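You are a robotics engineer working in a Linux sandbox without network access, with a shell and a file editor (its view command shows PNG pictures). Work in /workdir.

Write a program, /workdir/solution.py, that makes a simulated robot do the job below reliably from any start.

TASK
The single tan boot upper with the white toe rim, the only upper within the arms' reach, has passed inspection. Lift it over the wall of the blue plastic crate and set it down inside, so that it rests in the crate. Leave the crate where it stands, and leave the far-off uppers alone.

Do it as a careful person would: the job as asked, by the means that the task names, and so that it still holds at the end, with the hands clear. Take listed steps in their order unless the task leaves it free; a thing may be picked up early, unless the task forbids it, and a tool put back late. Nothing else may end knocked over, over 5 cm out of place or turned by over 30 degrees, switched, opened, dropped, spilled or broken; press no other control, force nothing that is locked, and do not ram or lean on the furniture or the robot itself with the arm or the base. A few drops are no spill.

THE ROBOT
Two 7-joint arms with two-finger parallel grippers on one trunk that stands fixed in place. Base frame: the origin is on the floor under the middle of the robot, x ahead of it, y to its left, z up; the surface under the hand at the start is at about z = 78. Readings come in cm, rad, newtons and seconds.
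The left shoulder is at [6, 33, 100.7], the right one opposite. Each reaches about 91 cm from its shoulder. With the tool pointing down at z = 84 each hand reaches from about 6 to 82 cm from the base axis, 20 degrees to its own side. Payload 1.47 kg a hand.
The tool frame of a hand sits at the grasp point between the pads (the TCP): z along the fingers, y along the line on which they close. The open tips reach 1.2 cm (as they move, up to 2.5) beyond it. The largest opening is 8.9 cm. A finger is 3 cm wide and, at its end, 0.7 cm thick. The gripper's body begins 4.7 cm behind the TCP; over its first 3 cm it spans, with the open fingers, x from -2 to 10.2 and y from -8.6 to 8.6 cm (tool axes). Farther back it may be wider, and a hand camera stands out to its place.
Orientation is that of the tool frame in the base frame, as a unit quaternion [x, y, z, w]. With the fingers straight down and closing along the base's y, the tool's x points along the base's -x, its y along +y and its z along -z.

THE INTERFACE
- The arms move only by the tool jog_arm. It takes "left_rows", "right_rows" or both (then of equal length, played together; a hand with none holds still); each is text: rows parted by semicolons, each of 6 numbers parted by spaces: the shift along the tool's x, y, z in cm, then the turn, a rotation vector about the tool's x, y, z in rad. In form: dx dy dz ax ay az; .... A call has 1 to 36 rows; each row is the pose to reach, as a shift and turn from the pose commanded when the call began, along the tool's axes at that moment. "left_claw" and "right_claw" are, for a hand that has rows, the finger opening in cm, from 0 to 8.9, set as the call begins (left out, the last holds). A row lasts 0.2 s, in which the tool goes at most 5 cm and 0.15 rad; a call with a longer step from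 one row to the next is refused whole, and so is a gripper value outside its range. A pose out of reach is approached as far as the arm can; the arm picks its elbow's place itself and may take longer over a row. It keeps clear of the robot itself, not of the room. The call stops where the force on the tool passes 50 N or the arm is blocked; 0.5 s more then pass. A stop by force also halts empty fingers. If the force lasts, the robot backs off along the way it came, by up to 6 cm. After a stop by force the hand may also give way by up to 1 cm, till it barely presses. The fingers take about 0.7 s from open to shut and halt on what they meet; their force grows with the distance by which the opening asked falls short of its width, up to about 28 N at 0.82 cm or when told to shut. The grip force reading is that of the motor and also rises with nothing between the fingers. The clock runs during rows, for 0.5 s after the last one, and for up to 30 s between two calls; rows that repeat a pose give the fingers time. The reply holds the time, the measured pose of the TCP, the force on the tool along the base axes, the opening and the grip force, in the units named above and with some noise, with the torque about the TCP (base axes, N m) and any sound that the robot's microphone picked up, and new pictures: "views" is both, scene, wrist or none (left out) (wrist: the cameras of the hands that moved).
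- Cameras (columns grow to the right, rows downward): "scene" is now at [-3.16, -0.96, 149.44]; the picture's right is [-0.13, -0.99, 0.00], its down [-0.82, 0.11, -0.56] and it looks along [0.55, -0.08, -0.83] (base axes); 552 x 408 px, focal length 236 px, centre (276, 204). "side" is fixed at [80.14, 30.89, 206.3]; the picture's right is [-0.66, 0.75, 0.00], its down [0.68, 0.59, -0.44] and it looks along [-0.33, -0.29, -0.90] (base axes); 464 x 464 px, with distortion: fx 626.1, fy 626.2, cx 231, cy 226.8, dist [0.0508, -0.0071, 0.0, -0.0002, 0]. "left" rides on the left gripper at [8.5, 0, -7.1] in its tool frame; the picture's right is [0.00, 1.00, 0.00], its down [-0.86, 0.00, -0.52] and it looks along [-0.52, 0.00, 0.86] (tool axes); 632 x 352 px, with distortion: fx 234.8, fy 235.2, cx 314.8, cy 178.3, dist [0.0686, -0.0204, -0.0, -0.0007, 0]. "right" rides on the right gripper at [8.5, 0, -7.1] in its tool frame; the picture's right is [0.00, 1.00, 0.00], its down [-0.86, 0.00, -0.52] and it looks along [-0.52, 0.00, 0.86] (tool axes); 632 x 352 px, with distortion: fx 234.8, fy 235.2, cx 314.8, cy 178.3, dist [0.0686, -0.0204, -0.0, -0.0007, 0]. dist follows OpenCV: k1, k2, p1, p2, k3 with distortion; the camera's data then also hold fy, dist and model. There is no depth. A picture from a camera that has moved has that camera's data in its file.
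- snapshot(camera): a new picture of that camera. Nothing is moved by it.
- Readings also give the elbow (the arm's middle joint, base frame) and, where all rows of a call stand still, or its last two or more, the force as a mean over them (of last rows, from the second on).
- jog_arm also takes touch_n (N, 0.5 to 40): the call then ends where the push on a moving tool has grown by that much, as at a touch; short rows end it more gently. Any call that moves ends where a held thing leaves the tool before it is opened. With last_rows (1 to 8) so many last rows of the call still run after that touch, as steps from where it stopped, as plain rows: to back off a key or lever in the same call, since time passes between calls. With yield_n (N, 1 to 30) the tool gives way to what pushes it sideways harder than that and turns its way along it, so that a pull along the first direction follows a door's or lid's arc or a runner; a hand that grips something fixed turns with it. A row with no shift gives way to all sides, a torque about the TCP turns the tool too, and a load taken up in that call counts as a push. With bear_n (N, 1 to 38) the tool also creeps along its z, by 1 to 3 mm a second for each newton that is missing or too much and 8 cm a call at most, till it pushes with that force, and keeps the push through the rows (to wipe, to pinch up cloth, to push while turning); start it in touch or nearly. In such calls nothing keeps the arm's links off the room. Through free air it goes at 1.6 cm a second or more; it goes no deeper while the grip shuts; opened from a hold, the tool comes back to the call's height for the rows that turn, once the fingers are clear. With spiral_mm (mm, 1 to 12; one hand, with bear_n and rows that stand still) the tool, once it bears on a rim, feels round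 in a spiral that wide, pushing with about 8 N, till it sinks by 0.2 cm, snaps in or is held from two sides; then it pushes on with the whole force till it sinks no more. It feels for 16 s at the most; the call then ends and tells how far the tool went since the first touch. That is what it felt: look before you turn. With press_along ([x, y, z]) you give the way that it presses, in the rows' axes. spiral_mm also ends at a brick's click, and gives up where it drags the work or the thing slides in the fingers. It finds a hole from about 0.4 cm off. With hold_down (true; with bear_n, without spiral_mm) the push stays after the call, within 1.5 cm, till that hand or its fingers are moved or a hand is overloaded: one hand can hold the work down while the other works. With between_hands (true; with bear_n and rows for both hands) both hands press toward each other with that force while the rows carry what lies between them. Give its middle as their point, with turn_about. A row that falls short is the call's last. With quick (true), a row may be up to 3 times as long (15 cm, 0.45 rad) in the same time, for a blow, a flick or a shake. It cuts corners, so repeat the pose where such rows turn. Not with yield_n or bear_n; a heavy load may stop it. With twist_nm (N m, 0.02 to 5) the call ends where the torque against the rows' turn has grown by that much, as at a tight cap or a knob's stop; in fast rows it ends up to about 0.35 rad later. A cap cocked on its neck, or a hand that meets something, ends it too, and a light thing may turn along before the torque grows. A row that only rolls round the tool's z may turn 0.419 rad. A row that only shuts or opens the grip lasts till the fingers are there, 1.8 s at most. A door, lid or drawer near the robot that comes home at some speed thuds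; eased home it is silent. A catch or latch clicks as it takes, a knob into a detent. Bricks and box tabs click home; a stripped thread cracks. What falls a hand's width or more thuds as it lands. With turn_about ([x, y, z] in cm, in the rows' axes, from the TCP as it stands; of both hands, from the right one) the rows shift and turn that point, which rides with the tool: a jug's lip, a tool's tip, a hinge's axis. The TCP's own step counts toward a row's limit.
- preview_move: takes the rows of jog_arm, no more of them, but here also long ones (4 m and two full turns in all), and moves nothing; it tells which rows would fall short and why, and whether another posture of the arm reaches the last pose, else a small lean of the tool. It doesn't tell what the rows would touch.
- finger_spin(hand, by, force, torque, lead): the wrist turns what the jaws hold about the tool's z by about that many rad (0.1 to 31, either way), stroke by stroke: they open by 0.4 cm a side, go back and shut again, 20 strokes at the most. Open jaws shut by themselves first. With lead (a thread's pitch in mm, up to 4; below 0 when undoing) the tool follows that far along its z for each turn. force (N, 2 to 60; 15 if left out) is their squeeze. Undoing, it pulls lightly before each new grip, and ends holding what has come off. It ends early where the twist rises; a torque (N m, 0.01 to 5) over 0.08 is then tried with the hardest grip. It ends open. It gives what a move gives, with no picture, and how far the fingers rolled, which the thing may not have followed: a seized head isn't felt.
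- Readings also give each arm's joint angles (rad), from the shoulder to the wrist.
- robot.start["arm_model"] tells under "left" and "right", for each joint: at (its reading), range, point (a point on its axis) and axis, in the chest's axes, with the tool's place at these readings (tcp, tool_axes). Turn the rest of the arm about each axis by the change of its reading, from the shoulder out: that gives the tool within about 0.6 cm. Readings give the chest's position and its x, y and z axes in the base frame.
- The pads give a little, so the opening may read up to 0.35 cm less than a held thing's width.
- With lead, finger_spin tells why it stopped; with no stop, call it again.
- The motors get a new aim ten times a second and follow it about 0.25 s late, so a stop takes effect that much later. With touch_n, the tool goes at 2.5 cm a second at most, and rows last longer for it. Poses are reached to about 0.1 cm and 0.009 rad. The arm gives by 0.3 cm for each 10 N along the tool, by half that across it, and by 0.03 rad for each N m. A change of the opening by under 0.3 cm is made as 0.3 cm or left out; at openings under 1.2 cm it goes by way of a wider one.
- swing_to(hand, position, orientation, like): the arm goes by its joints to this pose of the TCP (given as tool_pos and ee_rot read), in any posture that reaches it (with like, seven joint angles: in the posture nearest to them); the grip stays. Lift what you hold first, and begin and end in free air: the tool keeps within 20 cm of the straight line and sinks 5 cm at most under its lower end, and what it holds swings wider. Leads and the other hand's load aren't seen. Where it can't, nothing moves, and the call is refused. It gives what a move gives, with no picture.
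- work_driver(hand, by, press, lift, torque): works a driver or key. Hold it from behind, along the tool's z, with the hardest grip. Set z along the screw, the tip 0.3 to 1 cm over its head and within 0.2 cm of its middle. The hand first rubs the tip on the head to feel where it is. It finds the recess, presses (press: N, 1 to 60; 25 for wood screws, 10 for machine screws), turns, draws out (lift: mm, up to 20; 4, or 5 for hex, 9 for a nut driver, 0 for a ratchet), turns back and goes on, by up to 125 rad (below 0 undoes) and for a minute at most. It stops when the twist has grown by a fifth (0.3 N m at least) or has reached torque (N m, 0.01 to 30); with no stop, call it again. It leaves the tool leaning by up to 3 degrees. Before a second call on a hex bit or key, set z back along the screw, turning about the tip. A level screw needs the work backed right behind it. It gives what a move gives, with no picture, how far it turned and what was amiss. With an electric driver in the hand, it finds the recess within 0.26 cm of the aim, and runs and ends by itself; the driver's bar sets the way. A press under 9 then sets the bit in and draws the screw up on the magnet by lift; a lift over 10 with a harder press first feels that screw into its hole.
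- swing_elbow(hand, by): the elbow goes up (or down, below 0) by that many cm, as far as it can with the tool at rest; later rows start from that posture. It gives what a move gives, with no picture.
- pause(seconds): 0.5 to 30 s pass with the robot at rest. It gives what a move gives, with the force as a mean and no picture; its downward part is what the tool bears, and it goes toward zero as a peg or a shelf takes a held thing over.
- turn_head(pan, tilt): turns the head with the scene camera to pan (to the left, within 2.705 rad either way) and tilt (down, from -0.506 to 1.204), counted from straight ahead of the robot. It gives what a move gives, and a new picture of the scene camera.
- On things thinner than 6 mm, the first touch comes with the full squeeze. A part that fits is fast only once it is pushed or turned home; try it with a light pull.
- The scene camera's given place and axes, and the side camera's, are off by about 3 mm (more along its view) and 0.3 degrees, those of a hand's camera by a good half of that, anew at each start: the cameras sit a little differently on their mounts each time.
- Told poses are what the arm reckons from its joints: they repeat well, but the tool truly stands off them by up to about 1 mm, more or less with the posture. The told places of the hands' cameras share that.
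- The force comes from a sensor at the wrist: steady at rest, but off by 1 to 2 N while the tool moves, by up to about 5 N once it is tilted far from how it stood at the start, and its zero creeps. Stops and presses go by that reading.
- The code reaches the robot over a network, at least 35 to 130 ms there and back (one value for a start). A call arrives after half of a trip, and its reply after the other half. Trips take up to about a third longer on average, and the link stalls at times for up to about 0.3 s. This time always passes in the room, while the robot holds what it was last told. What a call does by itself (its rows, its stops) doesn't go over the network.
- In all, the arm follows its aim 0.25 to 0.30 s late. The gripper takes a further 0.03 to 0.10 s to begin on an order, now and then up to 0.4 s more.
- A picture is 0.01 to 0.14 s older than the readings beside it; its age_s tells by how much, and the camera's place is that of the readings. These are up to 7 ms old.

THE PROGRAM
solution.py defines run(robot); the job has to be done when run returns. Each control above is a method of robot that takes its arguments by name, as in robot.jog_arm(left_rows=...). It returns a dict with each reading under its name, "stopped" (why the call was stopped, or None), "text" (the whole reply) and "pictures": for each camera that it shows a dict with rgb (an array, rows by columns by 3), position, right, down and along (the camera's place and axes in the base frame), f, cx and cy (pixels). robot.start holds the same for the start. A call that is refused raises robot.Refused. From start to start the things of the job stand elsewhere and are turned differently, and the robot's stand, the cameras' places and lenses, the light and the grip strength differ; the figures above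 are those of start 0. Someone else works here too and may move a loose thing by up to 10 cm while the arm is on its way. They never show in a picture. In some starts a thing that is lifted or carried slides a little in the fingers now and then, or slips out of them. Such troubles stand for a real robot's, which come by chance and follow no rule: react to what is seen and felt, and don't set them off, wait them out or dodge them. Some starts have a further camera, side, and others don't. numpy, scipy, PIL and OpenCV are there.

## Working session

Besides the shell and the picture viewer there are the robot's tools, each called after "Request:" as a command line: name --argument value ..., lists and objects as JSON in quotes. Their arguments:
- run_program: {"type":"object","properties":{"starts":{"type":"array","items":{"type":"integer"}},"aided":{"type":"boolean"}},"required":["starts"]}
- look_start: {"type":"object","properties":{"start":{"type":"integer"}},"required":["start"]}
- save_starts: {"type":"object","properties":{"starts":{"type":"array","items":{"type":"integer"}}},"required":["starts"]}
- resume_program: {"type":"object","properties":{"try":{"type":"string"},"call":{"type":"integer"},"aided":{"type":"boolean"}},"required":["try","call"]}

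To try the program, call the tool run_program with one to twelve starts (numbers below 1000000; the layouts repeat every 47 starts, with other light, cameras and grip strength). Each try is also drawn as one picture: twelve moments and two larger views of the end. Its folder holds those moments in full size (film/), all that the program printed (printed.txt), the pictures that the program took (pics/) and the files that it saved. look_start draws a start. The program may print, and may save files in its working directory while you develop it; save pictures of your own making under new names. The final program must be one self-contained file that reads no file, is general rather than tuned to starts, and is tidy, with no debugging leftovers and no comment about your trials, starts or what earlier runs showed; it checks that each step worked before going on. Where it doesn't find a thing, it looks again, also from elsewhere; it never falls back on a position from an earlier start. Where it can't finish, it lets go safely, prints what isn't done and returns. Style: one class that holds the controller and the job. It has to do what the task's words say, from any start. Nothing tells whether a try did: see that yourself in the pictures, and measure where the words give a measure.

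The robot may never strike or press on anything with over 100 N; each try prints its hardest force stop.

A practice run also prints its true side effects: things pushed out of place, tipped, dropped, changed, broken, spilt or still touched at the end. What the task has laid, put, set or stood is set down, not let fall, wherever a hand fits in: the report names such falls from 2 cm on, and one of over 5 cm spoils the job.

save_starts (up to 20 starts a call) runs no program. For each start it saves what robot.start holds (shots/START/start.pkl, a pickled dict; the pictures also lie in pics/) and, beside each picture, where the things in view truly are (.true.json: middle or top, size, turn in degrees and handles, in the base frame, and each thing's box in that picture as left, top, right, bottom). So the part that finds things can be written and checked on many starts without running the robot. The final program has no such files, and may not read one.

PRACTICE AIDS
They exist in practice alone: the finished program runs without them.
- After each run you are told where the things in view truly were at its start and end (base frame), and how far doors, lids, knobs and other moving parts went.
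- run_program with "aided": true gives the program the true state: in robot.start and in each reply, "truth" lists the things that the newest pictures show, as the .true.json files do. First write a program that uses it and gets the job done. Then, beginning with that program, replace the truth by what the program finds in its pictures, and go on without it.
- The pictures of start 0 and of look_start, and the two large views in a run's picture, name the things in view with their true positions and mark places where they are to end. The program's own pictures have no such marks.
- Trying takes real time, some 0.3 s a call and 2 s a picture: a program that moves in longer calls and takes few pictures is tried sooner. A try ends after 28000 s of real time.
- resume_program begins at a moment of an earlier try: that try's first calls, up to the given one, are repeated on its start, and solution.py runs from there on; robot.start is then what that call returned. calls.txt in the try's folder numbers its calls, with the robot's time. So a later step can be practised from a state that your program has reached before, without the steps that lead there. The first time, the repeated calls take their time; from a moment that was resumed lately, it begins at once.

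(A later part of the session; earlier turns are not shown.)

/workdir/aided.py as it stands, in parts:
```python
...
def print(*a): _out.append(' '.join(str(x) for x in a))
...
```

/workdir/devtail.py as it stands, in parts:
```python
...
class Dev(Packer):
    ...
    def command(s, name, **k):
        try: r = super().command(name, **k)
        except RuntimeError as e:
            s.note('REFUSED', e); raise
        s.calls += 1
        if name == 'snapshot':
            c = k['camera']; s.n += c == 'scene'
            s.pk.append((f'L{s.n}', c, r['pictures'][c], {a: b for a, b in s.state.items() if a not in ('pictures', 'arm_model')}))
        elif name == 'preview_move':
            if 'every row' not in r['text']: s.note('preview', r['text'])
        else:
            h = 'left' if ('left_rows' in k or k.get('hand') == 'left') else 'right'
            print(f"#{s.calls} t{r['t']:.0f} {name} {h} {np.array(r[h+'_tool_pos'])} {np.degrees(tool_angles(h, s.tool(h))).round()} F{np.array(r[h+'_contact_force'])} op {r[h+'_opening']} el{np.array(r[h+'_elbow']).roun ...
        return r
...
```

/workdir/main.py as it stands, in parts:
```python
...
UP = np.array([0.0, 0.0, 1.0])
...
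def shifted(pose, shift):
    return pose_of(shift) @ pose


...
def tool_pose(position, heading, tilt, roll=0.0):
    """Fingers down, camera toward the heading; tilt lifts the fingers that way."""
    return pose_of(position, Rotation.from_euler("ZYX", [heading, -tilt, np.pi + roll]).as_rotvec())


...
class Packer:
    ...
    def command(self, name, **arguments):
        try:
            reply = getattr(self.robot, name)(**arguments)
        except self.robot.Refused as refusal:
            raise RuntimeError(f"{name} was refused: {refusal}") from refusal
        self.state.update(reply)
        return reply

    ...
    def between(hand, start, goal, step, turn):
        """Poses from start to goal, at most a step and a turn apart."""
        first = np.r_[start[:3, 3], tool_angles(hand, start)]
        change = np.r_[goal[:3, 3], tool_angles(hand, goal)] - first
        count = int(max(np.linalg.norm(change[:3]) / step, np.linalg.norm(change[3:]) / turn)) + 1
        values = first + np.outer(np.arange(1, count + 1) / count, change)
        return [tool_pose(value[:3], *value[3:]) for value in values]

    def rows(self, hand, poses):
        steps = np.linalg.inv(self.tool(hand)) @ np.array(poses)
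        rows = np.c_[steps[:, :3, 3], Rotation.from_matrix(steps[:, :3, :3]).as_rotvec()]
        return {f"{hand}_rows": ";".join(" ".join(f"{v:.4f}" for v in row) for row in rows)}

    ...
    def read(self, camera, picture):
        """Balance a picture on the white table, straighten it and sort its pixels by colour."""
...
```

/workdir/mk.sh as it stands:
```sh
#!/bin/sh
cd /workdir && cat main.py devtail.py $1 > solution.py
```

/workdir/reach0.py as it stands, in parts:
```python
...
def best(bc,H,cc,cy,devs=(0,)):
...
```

```bash
cd /workdir && for s in 90 43; do echo "---- $s"; grep -v -E '^    fit' runs/024_start$s/log.txt | cut -c1-200; done
```

```text
---- 90
== search
#1 t1 jog_arm left [ 46.5  16.6 108. ] [-180.   -0.   -0.] F[ 0.2 -0.3 -0.2] op 8.87 el[  9.  37. 130.]  
#2 t7 jog_arm left [ 26.1  46.  121.9] [-51.  77.  -1.] F[0.1 0.1 0.2] op 8.87 el[-19.  37. 116.]  
#3 t8 jog_arm right [ 42.6 -27.8 108.1] [180.  -0.  -0.] F[ 0.2  0.1 -0.4] op 8.87 el[  8. -51. 124.]  
#4 t14 jog_arm right [ 26.  -46.  121.9] [52. 77. -0.] F[ 0.7 -1.7 -2.2] op 8.87 el[-20. -40. 113.]  
#5 t15 turn_head right [ 26. -46. 122.] [51. 77.  0.] F[ 0.6 -1.5 -2. ] op 8.87 el[-20. -40. 113.]  
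    L1 observe True crate [76.8 18.5  0. ] ypr[39.  0.  0.] upper [ 54.7 -31.5  78. ] ypr[84.  0.  0.] [ 54.8 -30.5  84.6]
== approach
    plan 4.1 right open8.9 [ 54.6 -31.9  91.2] ypr[ 84. -46. 180.] -> [71.5 15.4 92.4] ypr[ 39. -46. 180.]
#10 t21 jog_arm right [ 54.3 -34.8 101.9] [84. 46.  0.] F[ 0. -2. -1.] op 8.87 el[ 11. -49. 125.]  
    L2 observe True crate [76.8 18.5  0. ] ypr[39.  0.  0.] upper [ 54.7 -31.2  78. ] ypr[84.  0.  0.] [ 54.8 -30.2  84.6]
#15 t24 jog_arm right [ 54.3 -33.7  99.4] [84. 46.  0.] F[-0.1 -1.6 -1.3] op 8.87 el[ 11. -50. 125.]  
#16 t28 jog_arm right [ 54.6 -31.7  91.2] [85. 45. -1.] F[ 0.  -1.6  0. ] op 8.87 el[ 13. -51. 123.]  
    L3 observe True crate [76.2 18.5  0. ] ypr[40.  0.  0.] upper [ 54.9 -31.5  78. ] ypr[84.  0.  0.] [ 55.  -30.5  84.6]
== pick_up
#20 t36 jog_arm right [ 54.6 -31.7  91.2] [85. 46. -1.] F[-0.2 -0.9  1.7] op 0.65 el[ 13. -51. 123.]  
#21 t36 jog_arm right [ 54.6 -31.7  93.1] [84. 46.  0.] F[ 0.  -1.3 -2.4] op 0.65 el[ 13. -51. 123.]  
#22 t38 jog_arm right [ 54.7 -31.6  98.2] [84. 46.  0.] F[ 0.1 -1.5 -2.7] op 0.65 el[ 12. -50. 125.]  
#23 t40 jog_arm right [ 54.5 -31.7 113.7] [85. 46. -1.] F[ 0.1 -1.3 -2.6] op 0.65 el[ 10. -47. 126.]  
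== check_load
    hang [ 56.  -32.  100.9] ypr[67.  2. -5.]
== put_in_crate
    berth 2.3 [71.2 14.8 92.4] ypr[ 44. -46. 180.]
#27 t46 jog_arm right [ 69.8  12.3 112.5] [45. 46.  1.] F[ 0.1 -0.7 -2.1] op 0.65 el[ 32. -30. 115.]  
== recover
== put_on_table
#28 t51 jog_arm right [ 54.6 -31.7 112.3] [84. 46. -0.] F[ 0.1 -1.3 -2.7] op 0.61 el[ 18. -60. 107.]  
#29 t54 jog_arm right [ 54.8 -31.7  97.2] [85. 46.  0.] F[-0.3 -1.2 -2.4] op 0.61 el[ 15. -61.  98.]  
== lower
#30 t57 jog_arm right [ 54.6 -31.7  92.1] [85. 46. -0.] F[-0.5 -0.9  0.1] op 0.61 el[ 14. -62.  98.] stopped in row 8 (right hand): the force on the tool changed by as muc 
== let_go
#31 t59 jog_arm right [ 54.6 -31.7  92. ] [85. 46.  0.] F[-0.2 -1.1 -1.2] op 8.87 el[ 14. -62.  98.]  
#32 t61 jog_arm right [ 54.3 -34.5 102.8] [84. 46.  0.] F[ 0.2 -1.4 -1.5] op 8.87 el[ 15. -61. 103.]  
== search
#33 t63 jog_arm right [ 54.3 -34.5 108. ] [84. 46.  0.] F[ 0.  -1.4 -1.5] op 8.87 el[ 16. -61. 105.]  
#34 t66 jog_arm right [ 26.1 -45.9 122. ] [52. 77. -0.] F[ 0.4 -1.2 -1.9] op 8.87 el[-17. -51.  99.]  
#35 t67 turn_head right [ 26.1 -45.9 122. ] [52. 77. -0.] F[ 0.5 -1.2 -2.2] op 8.87 el[-17. -51.  99.]  
    L5 observe True crate [76.8 18.5  0. ] ypr[39.  0.  0.] upper [ 54.4 -30.7  78. ] ypr[87.  0.  0.] [ 54.5 -29.8  84.6]
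== approach
    plan 4.6 right open8.9 [ 54.4 -31.1  91.2] ypr[ 87. -46. 180.] -> [71.7 15.2 92.4] ypr[ 41. -46. 180.]
#40 t73 jog_arm right [ 54.3 -33.9 102. ] [87. 46. -0.] F[-0.1 -1.1 -1.2] op 8.87 el[ 12. -60. 112.]  
    L6 observe True crate [76.8 18.5  0. ] ypr[39.  0.  0.] upper [ 54.4 -30.7  78. ] ypr[84.  0.  0.] [ 54.5 -29.7  84.6]
    preview right hand would fall short: row 5, 6 (row 5: joint 1 at its end (1 is at the shoulder); short by 4.2 cm and 0.07 rad; another posture of the arm reaches the last pose)
    plan 5.1 right open8.9 [ 54.4 -31.1  91.2] ypr[ 84. -46. 180.] -> [71.5 15.4 92.4] ypr[ 39. -46. 180.]
#46 t77 jog_arm right [ 54.  -34.1 102.1] [85. 46. -0.] F[ 0.  -1.5 -1.5] op 8.87 el[ 11. -60. 112.]  
    L7 observe True crate [76.8 18.5  0. ] ypr[39.  0.  0.] upper [ 54.4 -30.7  78. ] ypr[84.  0.  0.] [ 54.5 -29.7  84.6]
    preview right hand would fall short: row 5, 6 (row 5: joint 1 at its end (1 is at the shoulder); short by 4.4 cm and 0.07 rad; another posture of the arm reaches the last pose)
    plan 5.2 left open8.9 [ 54.4 -31.1  91.2] ypr[ -96.  -46. -180.] -> [80.7 17.2 92.4] ypr[ 14. -46. 180.]
#52 t82 jog_arm right [ 54.  -34.1 108. ] [85. 46. -0.] F[ 0.1 -1.3 -1.8] op 8.87 el[ 12. -59. 114.]  
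#53 t84 jog_arm right [ 26.  -45.8 122. ] [50. 77.  1.] F[ 0.3 -1.4 -1.9] op 8.87 el[-18. -51.  99.]  
#54 t90 jog_arm left [ 54.8 -28.1 102.1] [-96.  46.  -0.] F[-0.1  0.1  0.3] op 8.87 el[ 24.  16. 117.]  
    L8 observe True crate [76.8 18.5  0. ] ypr[39.  0.  0.] upper [ 54.7 -31.   78. ] ypr[86.  0.  0.] [ 54.8 -30.   84.6]
#59 t93 jog_arm left [ 54.8 -29.4  99.1] [-95.  46.   0.] F[-0.2  0.2  0.3] op 8.87 el[ 25.  16. 116.]  
#60 t97 jog_arm left [ 54.6 -31.3  91.2] [-96.  46.  -0.] F[-0.2  0.5  0.3] op 8.87 el[ 26.  14. 112.]  
    L9 observe True crate [76.8 18.5  0. ] ypr[39.  0.  0.] upper [ 54.7 -31.   78. ] ypr[88.  0.  0.] [ 54.8 -30.   84.6]
== pick_up
#64 t105 jog_arm left [ 54.6 -31.3  91.2] [-96.  45.   0.] F[0.1 0.3 1.3] op 0.82 el[ 26.  14. 112.]  
#65 t107 jog_arm left [ 54.7 -31.4  93.2] [-95.  46.  -1.] F[ 0.1  0.1 -1. ] op 0.75 el[ 25.  14. 113.]  
#66 t108 jog_arm left [ 54.6 -31.4  98.1] [-96.  46.  -0.] F[-0.2 -0.1 -1.6] op 0.75 el[ 25.  14. 113.]  
#67 t110 jog_arm left [ 50.4 -25.7 113.7] [-96.  46.  -0.] F[ 0.   0.1 -1.7] op 0.75 el[ 21.  19. 122.]  
== check_load
    hang [ 51.2 -26.6 100.9] ypr[75.  3. -1.]
== put_in_crate
    berth 1.3 [80.3 18.4 92.4] ypr[  19.  -46. -180.]
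#71 t116 jog_arm left [ 80.1  18.5 112.2] [19. 46. -1.] F[ 0.6 -0.2 -1.6] op 0.71 el[ 23.  21. 121.]  
== check_load
    hang [80.6 19.5 99. ] ypr[-170.    3.   -1.]
    berth 1.1 [80.  18.4 92.4] ypr[  19.  -46. -180.]
#75 t118 jog_arm left [ 80.   18.4 112.6] [19. 46.  0.] F[ 0.6  0.2 -1.5] op 0.71 el[ 23.  21. 122.]  
== lower
#76 t127 jog_arm left [80.1 18.4 93. ] [19. 46. -0.] F[ 0.1 -0.1  1.8] op 0.71 el[ 25.  17. 118.] stopped in row 27 (left hand): the force on the tool changed by as muc 
== let_go
#77 t129 jog_arm left [80.  18.4 92.9] [19. 46.  0.] F[ 0.4  0.  -0.2] op 8.87 el[ 25.  17. 118.]  
#78 t132 jog_arm left [ 77.3  17.5 103.7] [19. 46.  0.] F[0.4 0.  0.1] op 8.84 el[ 21.  18. 122.]  
== search
#79 t133 jog_arm left [ 77.3  17.5 107.9] [19. 46.  0.] F[ 0.4 -0.3 -0.3] op 8.84 el[ 20.  19. 123.]  
#80 t137 jog_arm left [ 25.9  46.  121.7] [-53.  78.   2.] F[0.1 0.4 0.2] op 8.87 el[  8.  25. 129.]  
#81 t138 turn_head right [ 26.  -45.9 122. ] [51. 77.  1.] F[ 0.5 -1.6 -2. ] op 8.87 el[-18. -51.  99.]  
    L12 observe True crate [76.8 18.2  0. ] ypr[39.  0.  0.] upper [80.5 18.7 79.8] ypr[-164.    0.    0.] [79.5 18.4 86.4]
== look_down_on
#85 t143 jog_arm left [ 69.7  20.4 115.9] [-11.  46.  -0.] F[ 0.2 -0.1 -0.2] op 8.87 el[ 21.   9. 109.]  
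    L13 observe True crate [76.2 18.5  0. ] ypr[39.  0.  0.] upper [79.4 18.6 79.8] ypr[-157.    0.    0.] [78.5 18.2 86.4]
---- 43
== search
#1 t1 jog_arm left [ 43.5  15.8 108. ] [-180.   -0.   -0.] F[-0.1 -0.2  0.2] op 8.87 el[  6.  36. 130.]  
#2 t7 jog_arm left [ 26.   46.1 122. ] [-52.  77.   1.] F[-0.4 -0.1 -0.1] op 8.87 el[-16.  33. 120.]  
#3 t8 jog_arm right [ 41.2 -20.9 108. ] [180.  -0.   0.] F[ 0.   0.2 -0.1] op 8.87 el[ 10. -49. 126.]  
#4 t14 jog_arm right [ 26.  -45.9 122. ] [51. 77.  0.] F[ 0.   1.8 -1.3] op 8.87 el[-21. -42. 111.]  
#5 t15 turn_head right [ 26.1 -45.9 122.1] [51. 77.  0.] F[ 0.   1.8 -1.3] op 8.87 el[-21. -42. 111.]  
    L1 observe True crate [76.8 18.5  0. ] ypr[39.  0.  0.] upper [ 54.9 -31.5  78. ] ypr[86.  0.  0.] [ 55.  -30.5  84.6]
== approach
    plan 4.1 right open8.9 [ 54.9 -31.9  91.2] ypr[ 86. -46. 180.] -> [71.6 15.3 92.4] ypr[ 39. -46. 180.]
#10 t21 jog_arm right [ 54.6 -34.8 102.1] [86. 46. -0.] F[-0.3  1.1 -0.4] op 8.87 el[ 11. -52. 123.]  
    L2 observe True crate [76.8 18.5  0. ] ypr[39.  0.  0.] upper [ 54.9 -31.2  78. ] ypr[85.  0.  0.] [ 55.  -30.3  84.6]
    preview right hand would fall short: row 6, 7 (row 6: joint 1 at its end (1 is at the shoulder); short by 4.1 cm and 0.07 rad; another posture of the arm reaches the last pose)
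    plan 4.6 right open8.9 [ 54.9 -31.6  91.2] ypr[ 85. -46. 180.] -> [71.7 15.1 92.4] ypr[ 43. -46. 180.]
    preview right hand would fall short: row 5, 6 (row 5: joint 1 at its end (1 is at the shoulder); short by 4.2 cm and 0.052 rad; another posture of the arm reaches the last pose)
    plan 5.6 right open8.9 [ 54.9 -31.6  91.2] ypr[  85.  -46. -169.] -> [71.7 15.3 92.4] ypr[  23.  -46. -169.]
    preview right hand would fall short: row 5, 6 (row 5: joint 1 at its end (1 is at the shoulder); short by 3.8 cm and 0.087 rad; another posture of the arm reaches the last pose)
    plan 5.6 left open8.9 [ 54.9 -31.6  91.2] ypr[-95. -46. 180.] -> [80.6 17.2 92.4] ypr[ 13. -46. 180.]
#18 t26 jog_arm right [ 54.7 -34.7 107.9] [86. 46.  0.] F[-0.3  1.1 -0.1] op 8.87 el[ 11. -51. 124.]  
#19 t28 jog_arm right [ 26.  -45.9 122. ] [52. 78. -0.] F[-0.1  1.5 -0.9] op 8.87 el[-21. -42. 111.]  
#20 t34 jog_arm left [ 55.1 -28.7 102.2] [-95.  46.  -0.] F[ 0.1 -0.3  0.1] op 8.87 el[ 26.  17. 116.]  
    L3 observe True crate [76.8 18.5  0. ] ypr[39.  0.  0.] upper [ 54.9 -31.5  78. ] ypr[85.  0.  0.] [ 55.  -30.5  84.6]
#25 t38 jog_arm left [ 55.1 -29.9  99.2] [-95.  46.  -0.] F[ 0.1 -0.3  0.1] op 8.87 el[ 26.  16. 115.]  
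#26 t42 jog_arm left [ 54.8 -31.8  91.2] [-95.  46.  -0.] F[ 0.  -0.3  0.4] op 8.87 el[ 27.  15. 111.]  
    L4 observe True crate [76.8 18.5  0. ] ypr[39.  0.  0.] upper [ 54.9 -31.5  78. ] ypr[87.  0.  0.] [ 55.  -30.5  84.6]
== pick_up
#30 t49 jog_arm left [ 54.9 -31.8  91.2] [-95.  45.   0.] F[0.5 0.5 1.7] op 0.84 el[ 27.  15. 111.]  
#31 t50 jog_arm left [ 54.8 -31.9  93.1] [-95.  46.  -0.] F[ 0.2 -0.2 -1.2] op 0.81 el[ 27.  15. 112.]  
#32 t51 jog_arm left [ 54.9 -31.9  98.2] [-95.  46.  -0.] F[ 0.1 -0.3 -1.5] op 0.81 el[ 26.  15. 112.]  
#33 t54 jog_arm left [ 50.6 -26.3 113.8] [-96.  46.   1.] F[-0.1 -0.2 -1.1] op 0.81 el[ 23.  20. 122.]  
== check_load
    hang [ 51.4 -27.  100.5] ypr[74.  1. -1.]
== put_in_crate
    berth 1.4 [80.5 18.3 92.4] ypr[ 18. -46. 180.]
#37 t59 jog_arm left [ 80.5  18.2 111.9] [18. 46. -0.] F[ 0.1 -0.5 -0.7] op 0.75 el[ 24.  23. 122.]  
== check_load
    hang [80.1 19.2 98.7] ypr[-171.    1.   -1.]
    berth 1.6 [81.  18.5 92.4] ypr[ 20. -46. 180.]
#41 t61 jog_arm left [ 81.   18.7 112. ] [20. 46.  0.] F[ 0.   0.2 -1. ] op 0.75 el[ 25.  23. 122.]  
== lower
#42 t69 jog_arm left [80.9 18.5 93.2] [20. 46. -0.] F[-0.2 -0.4  0.9] op 0.75 el[ 26.  20. 118.] stopped in row 25 (left hand): the force on the tool changed by as muc 
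== let_go
#43 t72 jog_arm left [80.9 18.5 93.1] [20. 46. -0.] F[-0.2  0.3 -0.1] op 8.87 el[ 26.  20. 118.]  
#44 t74 jog_arm left [ 78.2  17.6 103.9] [20. 46. -0.] F[ 0.1  0.2 -0.2] op 8.87 el[ 22.  21. 123.]  
== search
#45 t75 jog_arm left [ 78.2  17.5 107.9] [20. 46. -0.] F[-0.1  0.3  0.1] op 8.87 el[ 22.  22. 123.]  
#46 t79 jog_arm left [ 25.9  46.  122.1] [-52.  77.   1.] F[-0.1 -0.1  0.1] op 8.87 el[-17.  51.  99.]  
#47 t80 turn_head right [ 26. -46. 122.] [52. 78. -0.] F[-0.3  1.8 -1. ] op 8.87 el[-21. -41. 111.]  
    L7 observe True crate [76.8 18.2  0. ] ypr[39.  0.  0.] upper [81.1 18.8 80. ] ypr[-164.   -0.    0.] [80.1 18.5 86.6]
== look_down_on
#51 t84 jog_arm left [ 70.3  20.5 116.1] [-11.  46.  -0.] F[ 0.   0.3 -0.1] op 8.87 el[ 13.  30. 129.]  
    L8 observe True crate [76.8 18.5  0. ] ypr[39.  0.  0.] upper [80.5 18.6 80. ] ypr[-159.   -0.    0.] [79.6 18.3 86.6]
```

```bash
cd /workdir && cat > t_why.py <<'E'

def run(robot):
    d = Dev(robot)
    r = d.command('pause', seconds=0.5)
    print('joints', r['right_joint angles'], r['right_tool_pos'])
    R = np.radians
    for gx, gy, gh in ((71.5, 15.4, 39), (71.2, 14.8, 44), (71.7, 15.2, 41), (70, 13, 39), (72.5, 16.5, 39), (71.5, 15.4, 30), (71.5, 15.4, 50)):
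        tool = tool_pose((54.6, -31.7, 91.2), R(84), R(46))
        goal = tool_pose((gx, gy, 92.4), R(gh), R(46))
        stops = [d.tool('right'), tool, shifted(tool, 21 * UP), shifted(goal, 20 * UP), goal]
        out = []
        for step, turn in ((25, .6), (12, .3), (6, .15), (3.4, .1)):
            poses = [p for a, b in zip(stops, stops[1:]) for p in d.between('right', a, b, step, turn)]
            t = d.command('preview_move', **d.rows('right', poses))['text']
            out.append(f"{len(poses)}:" + ('ok' if 'every row' in t else 'SHORT'))
        print(gx, gy, gh, *out)
    print(t)
E
./mk.sh t_why.py
```

```text
(no output)
```

Request:
resume_program --try "024_start90" --call 13

```text
start 90: the program ran to its end; ended at 26 s after 29 calls; force stops 0; side effects: none; picture: runs/025_start90/film.png
truly, at the start (base frame, cm): single boot upper from beside the counter middle [55.0, -30.4, 84.6]; pass crate top [76.7, 18.4, 79.2], turned 39.0 degrees; zero key middle [73.1, -24.0, 83.1], slid to -0.0 (shut 0.0, open 0.5); count key middle [73.0, -22.1, 83.1], slid to -0.0 (shut 0.0, open 0.5); tally counter middle [73.1, -22.9, 80.4], turned -87.0 degrees; plastic crate middle [76.7, 18.4, 86.5], turned 39.0 degrees; detector test card middle [74.6, -32.8, 78.2], turned -81.0 degrees; suede brush middle [73.5, -47.4, 79.4], turned -79.0 degrees
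truly, at the end (base frame, cm): single boot upper from beside the counter middle [55.0, -30.4, 84.6]; pass crate top [76.7, 18.4, 79.2], turned 39.0 degrees; zero key middle [73.1, -24.0, 83.1], slid to -0.0 (shut 0.0, open 0.5); count key middle [73.0, -22.1, 83.1], slid to -0.0 (shut 0.0, open 0.5); tally counter middle [73.1, -22.9, 80.4], turned -87.0 degrees; detector test card middle [74.6, -32.8, 78.2], turned -81.0 degrees; suede brush middle [73.5, -47.4, 79.4], turned -79.0 degrees; eraser middle [74.7, -60.3, 78.6], turned -17.0 degrees
truly, parts that move: zero key slides from 0 (shut) to 5 (open) mm: -0 at the start, -0 to -0 on the way, -0 at the end; count key slides from 0 (shut) to 5 (open) mm: -0 at the start, -0 to -0 on the way, -0 at the end
joints [1.52, -0.571, -1.649, 1.927, 0.248, 1.208, -1.698] [54.24, -34.71, 101.88]
71.5 15.4 39 6:SHORT 10:SHORT 19:SHORT 32:SHORT
71.2 14.8 44 5:SHORT 10:SHORT 19:SHORT 32:SHORT
71.7 15.2 41 5:SHORT 10:SHORT 19:SHORT 32:SHORT
70 13 39 5:ok 9:ok 18:ok 31:ok
72.5 16.5 39 6:SHORT 10:SHORT 19:SHORT 33:SHORT
71.5 15.4 30 6:ok 10:ok 19:ok 32:ok
71.5 15.4 50 6:SHORT 10:SHORT 19:SHORT 32:SHORT
right hand would fall short: row 25, 26, 27, 28, 29, 30, 31 (row 25: joint 1 at its end (1 is at the shoulder); short by 0.4 cm and 0.0 rad; another posture of the arm reaches the last pose)
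```

```bash
cd /workdir && python3 - <<'E'
s=open('devtail.py').read()
s=s.replace("""el{np.array(r[h+'_elbow']).round()} ""","""el{np.array(r[h+'_elbow']).round()} q{np.array(r[h+'_joint angles'])} """)
open('devtail.py','w').write(s)
E
./mk.sh; python3 -c "
print([47*(300+7*i)+i for i in range(47)])"
```

```text
[14100, 14430, 14760, 15090, 15420, 15750, 16080, 16410, 16740, 17070, 17400, 17730, 18060, 18390, 18720, 19050, 19380, 19710, 20040, 20370, 20700, 21030, 21360, 21690, 22020, 22350, 22680, 23010, 23340, 23670, 24000, 24330, 24660, 24990, 25320, 25650, 25980, 26310, 26640, 26970, 27300, 27630, 27960, 28290, 28620, 28950, 29280]
```

Request:
run_program --starts '[14100,14430,14760,15090,15420,15750,16080,16410,16740,17070,17400,17730]'

```text
start 14100: the program ran to its end; ended at 66 s after 43 calls; force stops 0; side effects: none; picture: runs/026_start14100/film.png
truly, at the start (base frame, cm): single boot upper from beside the counter middle [43.1, -35.5, 84.6]; pass crate top [55.4, 13.9, 79.2], turned 174.0 degrees; zero key middle [61.8, -30.9, 83.1], slid to -0.0 (shut 0.0, open 0.5); count key middle [61.9, -28.9, 83.1], slid to -0.0 (shut 0.0, open 0.5); tally counter middle [61.9, -29.7, 80.4], turned -92.0 degrees; plastic crate middle [55.4, 13.9, 86.5], turned 174.0 degrees; detector test card middle [62.5, -39.8, 78.2], turned -86.0 degrees; suede brush middle [60.0, -54.2, 79.4], turned -84.0 degrees
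truly, at the end (base frame, cm): single boot upper from beside the counter middle [51.9, 15.5, 85.8]; pass crate top [55.4, 13.9, 79.2], turned 174.0 degrees; plastic crate middle [55.4, 13.9, 86.5], turned 174.0 degrees
truly, parts that move: zero key slides from 0 (shut) to 5 (open) mm: -0 at the start, -0 to -0 on the way, -0 at the end; count key slides from 0 (shut) to 5 (open) mm: -0 at the start, -0 to -0 on the way, -0 at the end; detector power key slides from 0 (shut) to 2 (open) mm: -0 at the start, -0 to -0 on the way, -0 at the end
Done: the upper rests in the crate.

start 14430: the program ran to its end; ended at 64 s after 43 calls; force stops 0; side effects: none; picture: runs/026_start14430/film.png
truly, at the start (base frame, cm): single boot upper from beside the counter middle [48.3, -31.7, 84.6]; pass crate top [63.8, 20.6, 79.2], turned -162.0 degrees; count key middle [67.3, -25.6, 83.1], slid to -0.0 (shut 0.0, open 0.5); zero key middle [67.1, -27.6, 83.1], slid to -0.0 (shut 0.0, open 0.5); tally counter middle [67.2, -26.4, 80.4], turned -94.0 degrees; plastic crate middle [63.8, 20.6, 86.5], turned -162.0 degrees; detector test card middle [67.6, -36.4, 78.2], turned -88.0 degrees
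truly, at the end (base frame, cm): single boot upper from beside the counter middle [60.0, 20.6, 85.8]; pass crate top [63.8, 20.6, 79.2], turned -162.0 degrees; plastic crate middle [63.8, 20.6, 86.5], turned -162.0 degrees
truly, parts that move: count key slides from 0 (shut) to 5 (open) mm: -0 at the start, -0 to -0 on the way, -0 at the end; zero key slides from 0 (shut) to 5 (open) mm: -0 at the start, -0 to -0 on the way, -0 at the end; detector power key slides from 0 (shut) to 2 (open) mm: -0 at the start, -0 to -0 on the way, -0 at the end
Done: the upper rests in the crate.

start 14760: the program ran to its end; ended at 69 s after 42 calls; force stops 0; side effects: none; picture: runs/026_start14760/film.png
truly, at the start (base frame, cm): single boot upper from beside the counter middle [48.8, -30.3, 84.6]; pass crate top [73.9, 15.7, 79.2], turned -169.0 degrees; count key middle [66.9, -22.1, 83.1], slid to -0.0 (shut 0.0, open 0.5); zero key middle [67.0, -24.1, 83.1], slid to -0.0 (shut 0.0, open 0.5); tally counter middle [67.0, -22.9, 80.4], turned -87.0 degrees; plastic crate middle [73.9, 15.7, 86.5], turned -169.0 degrees
truly, at the end (base frame, cm): single boot upper from beside the counter middle [76.5, 15.3, 85.8]; pass crate top [73.9, 15.7, 79.2], turned -169.0 degrees; plastic crate middle [73.9, 15.7, 86.5], turned -169.0 degrees
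truly, parts that move: count key slides from 0 (shut) to 5 (open) mm: -0 at the start, -0 to -0 on the way, -0 at the end; zero key slides from 0 (shut) to 5 (open) mm: -0 at the start, -0 to -0 on the way, -0 at the end; detector power key slides from 0 (shut) to 2 (open) mm: -0 at the start, -0 to -0 on the way, -0 at the end
Done: the upper rests in the crate.

start 15090: the program ran to its end; ended at 68 s after 43 calls; force stops 0; side effects: none; picture: runs/026_start15090/film.png
truly, at the start (base frame, cm): single boot upper from beside the counter middle [50.5, -33.1, 84.6]; pass crate top [72.5, 11.0, 79.2], turned -78.0 degrees; count key middle [69.4, -26.9, 83.1], slid to -0.0 (shut 0.0, open 0.5); zero key middle [69.3, -28.9, 83.1], slid to -0.0 (shut 0.0, open 0.5); plastic crate middle [72.5, 11.0, 86.5], turned -78.0 degrees; tally counter middle [69.4, -27.7, 80.4], turned -94.0 degrees; detector test card middle [69.8, -37.8, 78.2], turned -88.0 degrees
truly, at the end (base frame, cm): single boot upper from beside the counter middle [72.1, 8.5, 85.8]; pass crate top [72.5, 11.0, 79.2], turned -78.0 degrees; plastic crate middle [72.5, 11.0, 86.5], turned -78.0 degrees
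truly, parts that move: count key slides from 0 (shut) to 5 (open) mm: -0 at the start, -0 to -0 on the way, -0 at the end; zero key slides from 0 (shut) to 5 (open) mm: -0 at the start, -0 to -0 on the way, -0 at the end; detector power key slides from 0 (shut) to 2 (open) mm: -0 at the start, -0 to -0 on the way, -0 at the end
Done: the upper rests in the crate.

start 15420: the program ran to its end; ended at 69 s after 44 calls; force stops 0; side effects: none; picture: runs/026_start15420/film.png
truly, at the start (base frame, cm): single boot upper from beside the counter middle [46.9, -32.7, 84.6]; pass crate top [76.7, 8.0, 79.2], turned -7.0 degrees; zero key middle [65.9, -29.5, 83.1], slid to -0.0 (shut 0.0, open 0.5); count key middle [66.1, -27.5, 83.1], slid to -0.0 (shut 0.0, open 0.5); tally counter middle [66.0, -28.3, 80.4], turned -96.0 degrees; detector test card middle [65.9, -38.4, 78.2], turned -90.0 degrees; plastic crate middle [76.7, 8.0, 86.5], turned -7.0 degrees; suede brush middle [62.3, -52.6, 79.4], turned -88.0 degrees
truly, at the end (base frame, cm): single boot upper from beside the counter middle [72.4, 9.3, 85.8]; pass crate top [76.7, 8.0, 79.2], turned -7.0 degrees; plastic crate middle [76.7, 8.0, 86.5], turned -7.0 degrees
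truly, parts that move: zero key slides from 0 (shut) to 5 (open) mm: -0 at the start, -0 to -0 on the way, -0 at the end; count key slides from 0 (shut) to 5 (open) mm: -0 at the start, -0 to -0 on the way, -0 at the end; detector power key slides from 0 (shut) to 2 (open) mm: -0 at the start, -0 to -0 on the way, -0 at the end
Done: the upper rests in the crate.

start 15750: the program ran to its end; ended at 74 s after 45 calls; force stops 0; side effects: none; picture: runs/026_start15750/film.png
truly, at the start (base frame, cm): single boot upper from beside the counter middle [44.1, -28.5, 84.6]; pass crate top [71.6, 20.7, 79.2], turned 68.0 degrees; count key middle [62.9, -21.9, 83.1], slid to -0.0 (shut 0.0, open 0.5); zero key middle [62.8, -23.9, 83.1], slid to -0.0 (shut 0.0, open 0.5); tally counter middle [62.9, -22.7, 80.4], turned -92.0 degrees; plastic crate middle [71.6, 20.7, 86.5], turned 68.0 degrees; detector test card middle [63.5, -32.7, 78.2], turned -86.0 degrees; suede brush middle [61.0, -47.2, 79.4], turned -84.0 degrees
truly, at the end (base frame, cm): single boot upper from beside the counter middle [74.6, 22.2, 85.8]; pass crate top [71.6, 20.7, 79.2], turned 68.0 degrees; plastic crate middle [71.6, 20.7, 86.5], turned 68.0 degrees
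truly, parts that move: count key slides from 0 (shut) to 5 (open) mm: -0 at the start, -0 to -0 on the way, -0 at the end; zero key slides from 0 (shut) to 5 (open) mm: -0 at the start, -0 to -0 on the way, -0 at the end; detector power key slides from 0 (shut) to 2 (open) mm: -0 at the start, -0 to -0 on the way, -0 at the end
Done: the upper rests in the crate.

start 16080: the program ran to its end; ended at 71 s after 42 calls; force stops 0; side effects: none; picture: runs/026_start16080/film.png
truly, at the start (base frame, cm): single boot upper from beside the counter middle [46.0, -30.8, 84.6]; pass crate top [50.5, 30.8, 79.2], turned -15.0 degrees; plastic crate middle [50.5, 30.8, 86.5], turned -15.0 degrees; zero key middle [64.6, -26.0, 83.1], slid to -0.0 (shut 0.0, open 0.5); count key middle [64.6, -24.0, 83.1], slid to -0.0 (shut 0.0, open 0.5); tally counter middle [64.6, -24.8, 80.4], turned -91.0 degrees; detector test card middle [65.4, -34.8, 78.2], turned -85.0 degrees; suede brush middle [63.1, -49.3, 79.4], turned -83.0 degrees
truly, at the end (base frame, cm): single boot upper from beside the counter middle [53.7, 28.3, 85.8]; pass crate top [50.5, 30.8, 79.2], turned -15.0 degrees; plastic crate middle [50.5, 30.8, 86.5], turned -15.0 degrees
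truly, parts that move: zero key slides from 0 (shut) to 5 (open) mm: -0 at the start, -0 to -0 on the way, -0 at the end; count key slides from 0 (shut) to 5 (open) mm: -0 at the start, -0 to -0 on the way, -0 at the end; detector power key slides from 0 (shut) to 2 (open) mm: -0 at the start, -0 to -0 on the way, -0 at the end
Done: the upper rests in the crate.

start 16410: the program ran to its end; ended at 69 s after 44 calls; force stops 0; side effects: none; picture: runs/026_start16410/film.png
truly, at the start (base frame, cm): single boot upper from beside the counter middle [45.6, -27.9, 84.6]; pass crate top [57.4, 33.8, 79.2], turned -73.0 degrees; plastic crate middle [57.4, 33.8, 86.5], turned -73.0 degrees; count key middle [63.7, -19.8, 83.1], slid to -0.0 (shut 0.0, open 0.5); zero key middle [63.8, -21.8, 83.1], slid to -0.0 (shut 0.0, open 0.5); tally counter middle [63.8, -20.6, 80.4], turned -87.0 degrees; detector test card middle [65.2, -30.5, 78.2], turned -81.0 degrees
truly, at the end (base frame, cm): single boot upper from beside the counter middle [57.7, 30.1, 85.8]; pass crate top [57.4, 33.8, 79.2], turned -73.0 degrees; plastic crate middle [57.4, 33.8, 86.5], turned -73.0 degrees
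truly, parts that move: count key slides from 0 (shut) to 5 (open) mm: -0 at the start, -0 to -0 on the way, -0 at the end; zero key slides from 0 (shut) to 5 (open) mm: -0 at the start, -0 to -0 on the way, -0 at the end; detector power key slides from 0 (shut) to 2 (open) mm: -0 at the start, -0 to -0 on the way, -0 at the end
Done: the upper rests in the crate.

start 16740: the program ran to its end; ended at 66 s after 43 calls; force stops 0; side effects: none; picture: runs/026_start16740/film.png
truly, at the start (base frame, cm): single boot upper from beside the counter middle [46.8, -24.3, 84.6]; pass crate top [65.6, 33.6, 79.2], turned 172.0 degrees; count key middle [65.1, -16.5, 83.1], slid to -0.0 (shut 0.0, open 0.5); zero key middle [65.1, -18.5, 83.1], slid to -0.0 (shut 0.0, open 0.5); tally counter middle [65.1, -17.3, 80.4], turned -89.0 degrees; detector test card middle [66.3, -27.3, 78.2], turned -83.0 degrees; suede brush middle [64.7, -41.9, 79.4], turned -81.0 degrees; plastic crate middle [65.6, 33.6, 86.5], turned 172.0 degrees
truly, at the end (base frame, cm): single boot upper from beside the counter middle [69.1, 32.8, 85.8]; pass crate top [65.6, 33.6, 79.2], turned 172.0 degrees; plastic crate middle [65.6, 33.6, 86.5], turned 172.0 degrees
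truly, parts that move: count key slides from 0 (shut) to 5 (open) mm: -0 at the start, -0 to -0 on the way, -0 at the end; zero key slides from 0 (shut) to 5 (open) mm: -0 at the start, -0 to -0 on the way, -0 at the end; detector power key slides from 0 (shut) to 2 (open) mm: -0 at the start, -0 to -0 on the way, -0 at the end
Done: the upper rests in the crate.

start 17070: the program ran to its end; ended at 75 s after 42 calls; force stops 0; side effects: none; picture: runs/026_start17070/film.png
truly, at the start (base frame, cm): single boot upper from beside the counter middle [52.4, -26.8, 84.6]; pass crate top [68.8, 9.7, 79.2], turned -31.0 degrees; plastic crate middle [68.8, 9.7, 86.5], turned -31.0 degrees; zero key middle [70.8, -21.3, 83.1], slid to -0.0 (shut 0.0, open 0.5); count key middle [70.8, -19.3, 83.1], slid to -0.0 (shut 0.0, open 0.5)
truly, at the end (base frame, cm): single boot upper from beside the counter middle [71.3, 7.1, 85.8]; pass crate top [68.8, 9.7, 79.2], turned -31.0 degrees; plastic crate middle [68.8, 9.7, 86.5], turned -31.0 degrees
truly, parts that move: zero key slides from 0 (shut) to 5 (open) mm: -0 at the start, -0 to -0 on the way, -0 at the end; count key slides from 0 (shut) to 5 (open) mm: -0 at the start, -0 to -0 on the way, -0 at the end; detector power key slides from 0 (shut) to 2 (open) mm: -0 at the start, -0 to -0 on the way, -0 at the end
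Done: the upper rests in the crate.

start 17400: the program ran to its end; ended at 68 s after 42 calls; force stops 0; side effects: none; picture: runs/026_start17400/film.png
truly, at the start (base frame, cm): single boot upper from beside the counter middle [50.7, -28.9, 84.6]; pass crate top [62.3, 6.4, 79.2], turned -29.0 degrees; plastic crate middle [62.3, 6.4, 86.5], turned -29.0 degrees; zero key middle [69.5, -24.8, 83.1], slid to -0.0 (shut 0.0, open 0.5); count key middle [69.6, -22.8, 83.1], slid to -0.0 (shut 0.0, open 0.5); tally counter middle [69.5, -23.6, 80.4], turned -94.0 degrees
truly, at the end (base frame, cm): single boot upper from beside the counter middle [60.4, 8.1, 85.8]; pass crate top [62.3, 6.4, 79.2], turned -29.0 degrees; plastic crate middle [62.3, 6.4, 86.5], turned -29.0 degrees
truly, parts that move: zero key slides from 0 (shut) to 5 (open) mm: -0 at the start, -0 to -0 on the way, -0 at the end; count key slides from 0 (shut) to 5 (open) mm: -0 at the start, -0 to -0 on the way, -0 at the end; detector power key slides from 0 (shut) to 2 (open) mm: -0 at the start, -0 to -0 on the way, -0 at the end
Done: the upper rests in the crate.

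start 17730: the program ran to its end; ended at 71 s after 43 calls; force stops 0; side effects: none; picture: runs/026_start17730/film.png
truly, at the start (base frame, cm): single boot upper from beside the counter middle [56.5, -20.1, 84.6]; pass crate top [57.5, 26.8, 79.2], turned 95.0 degrees; plastic crate middle [57.5, 26.8, 86.5], turned 95.0 degrees; zero key middle [74.3, -12.8, 83.1], slid to -0.0 (shut 0.0, open 0.5); count key middle [74.1, -10.8, 83.1], slid to -0.0 (shut 0.0, open 0.5); tally counter middle [74.1, -11.6, 80.4], turned -84.0 degrees; detector test card middle [76.3, -21.4, 78.2], turned -78.0 degrees
truly, at the end (base frame, cm): single boot upper from beside the counter middle [57.4, 23.1, 85.8]; pass crate top [57.5, 26.8, 79.2], turned 95.0 degrees; plastic crate middle [57.5, 26.8, 86.5], turned 95.0 degrees
truly, parts that move: zero key slides from 0 (shut) to 5 (open) mm: -0 at the start, -0 to -0 on the way, -0 at the end; count key slides from 0 (shut) to 5 (open) mm: -0 at the start, -0 to -0 on the way, -0 at the end; detector power key slides from 0 (shut) to 2 (open) mm: -0 at the start, -0 to -0 on the way, -0 at the end
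Done: the upper rests in the crate.
```

```bash
cd /workdir && md5sum solution.py final_v2_15of15.py && cat > margins.py <<'E'
import re,glob,sys,numpy as np
lo=np.array([-3.054,-2.025,-3.054,-0.052,-3.054,-1.658,-3.054]);hi=np.array([3.054,2.059,3.054,3.159,3.054,3.107,3.054])
for d in sorted(sum((glob.glob(f'runs/{p}_*') for p in sys.argv[1:]),[])):
    t=open(d+'/log.txt').read(); best=None; hands=set()
    for l in t.split('\n'):
        m=re.match(r'#\d+ t\d+ jog_arm (\w+) \[(.*?)\].* op ([\d.]+) .* q\[(.*?)\]',l)
        if not m: continue
        q=np.array(m[4].split(),float); g=np.minimum(q-lo,hi-q)
        if float(m[3])<2:
            hands.add(m[1])
            if best is None or g.min()<best[0]: best=(g.min(),g.argmin()+1,m[2])
    n=int(d.split('start')[1])
    print(n, 'layout',n%47, hands, f'margin {best[0]:.1f} j{best[1]} at {best[2]}', 'previews short', t.count('    preview'), 'plans', t.count('    plan'), 'recover', t.count('== recover'), 'picks', t.count('== pick_up'))
E
python3 margins.py 026
```

```text
83535b93458b05281735319e834b77f2  solution.py
c7bc434df182636b735c0ef0a1073b3c  final_v2_15of15.py
14100 layout 0 {'right'} margin 0.7 j4 at  43.  -36.6  91.2 previews short 0 plans 1 recover 0 picks 1
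14430 layout 1 {'right'} margin 0.8 j7 at  47.9 -33.1  91.2 previews short 0 plans 1 recover 0 picks 1
14760 layout 2 {'left'} margin 1.2 j4 at  47.2 -29.3 113.7 previews short 0 plans 1 recover 0 picks 1
15090 layout 3 {'left'} margin 1.1 j4 at  48.5 -32.1 114.  previews short 0 plans 1 recover 0 picks 1
15420 layout 4 {'right'} margin 0.8 j4 at  46.6 -33.8  91.3 previews short 0 plans 1 recover 0 picks 1
15750 layout 5 {'left'} margin 1.2 j4 at  43.7 -29.6 113.7 previews short 0 plans 1 recover 0 picks 1
16080 layout 6 {'left'} margin 0.6 j4 at 54.9 27.6 93.2 previews short 0 plans 1 recover 0 picks 1
16410 layout 7 {'left'} margin 1.0 j4 at 58.4 29.1 93.1 previews short 0 plans 1 recover 0 picks 1
16740 layout 8 {'left'} margin 1.1 j4 at  46.6 -25.4 113.6 previews short 0 plans 1 recover 0 picks 1
17070 layout 9 {'left'} margin 1.1 j4 at  50.9 -25.8 113.6 previews short 0 plans 1 recover 0 picks 1
17400 layout 10 {'right'} margin 0.8 j7 at  50.4 -30.4  91.3 previews short 0 plans 1 recover 0 picks 1
17730 layout 11 {'left'} margin 1.0 j4 at 58.  22.2 92.9 previews short 0 plans 1 recover 0 picks 1
```

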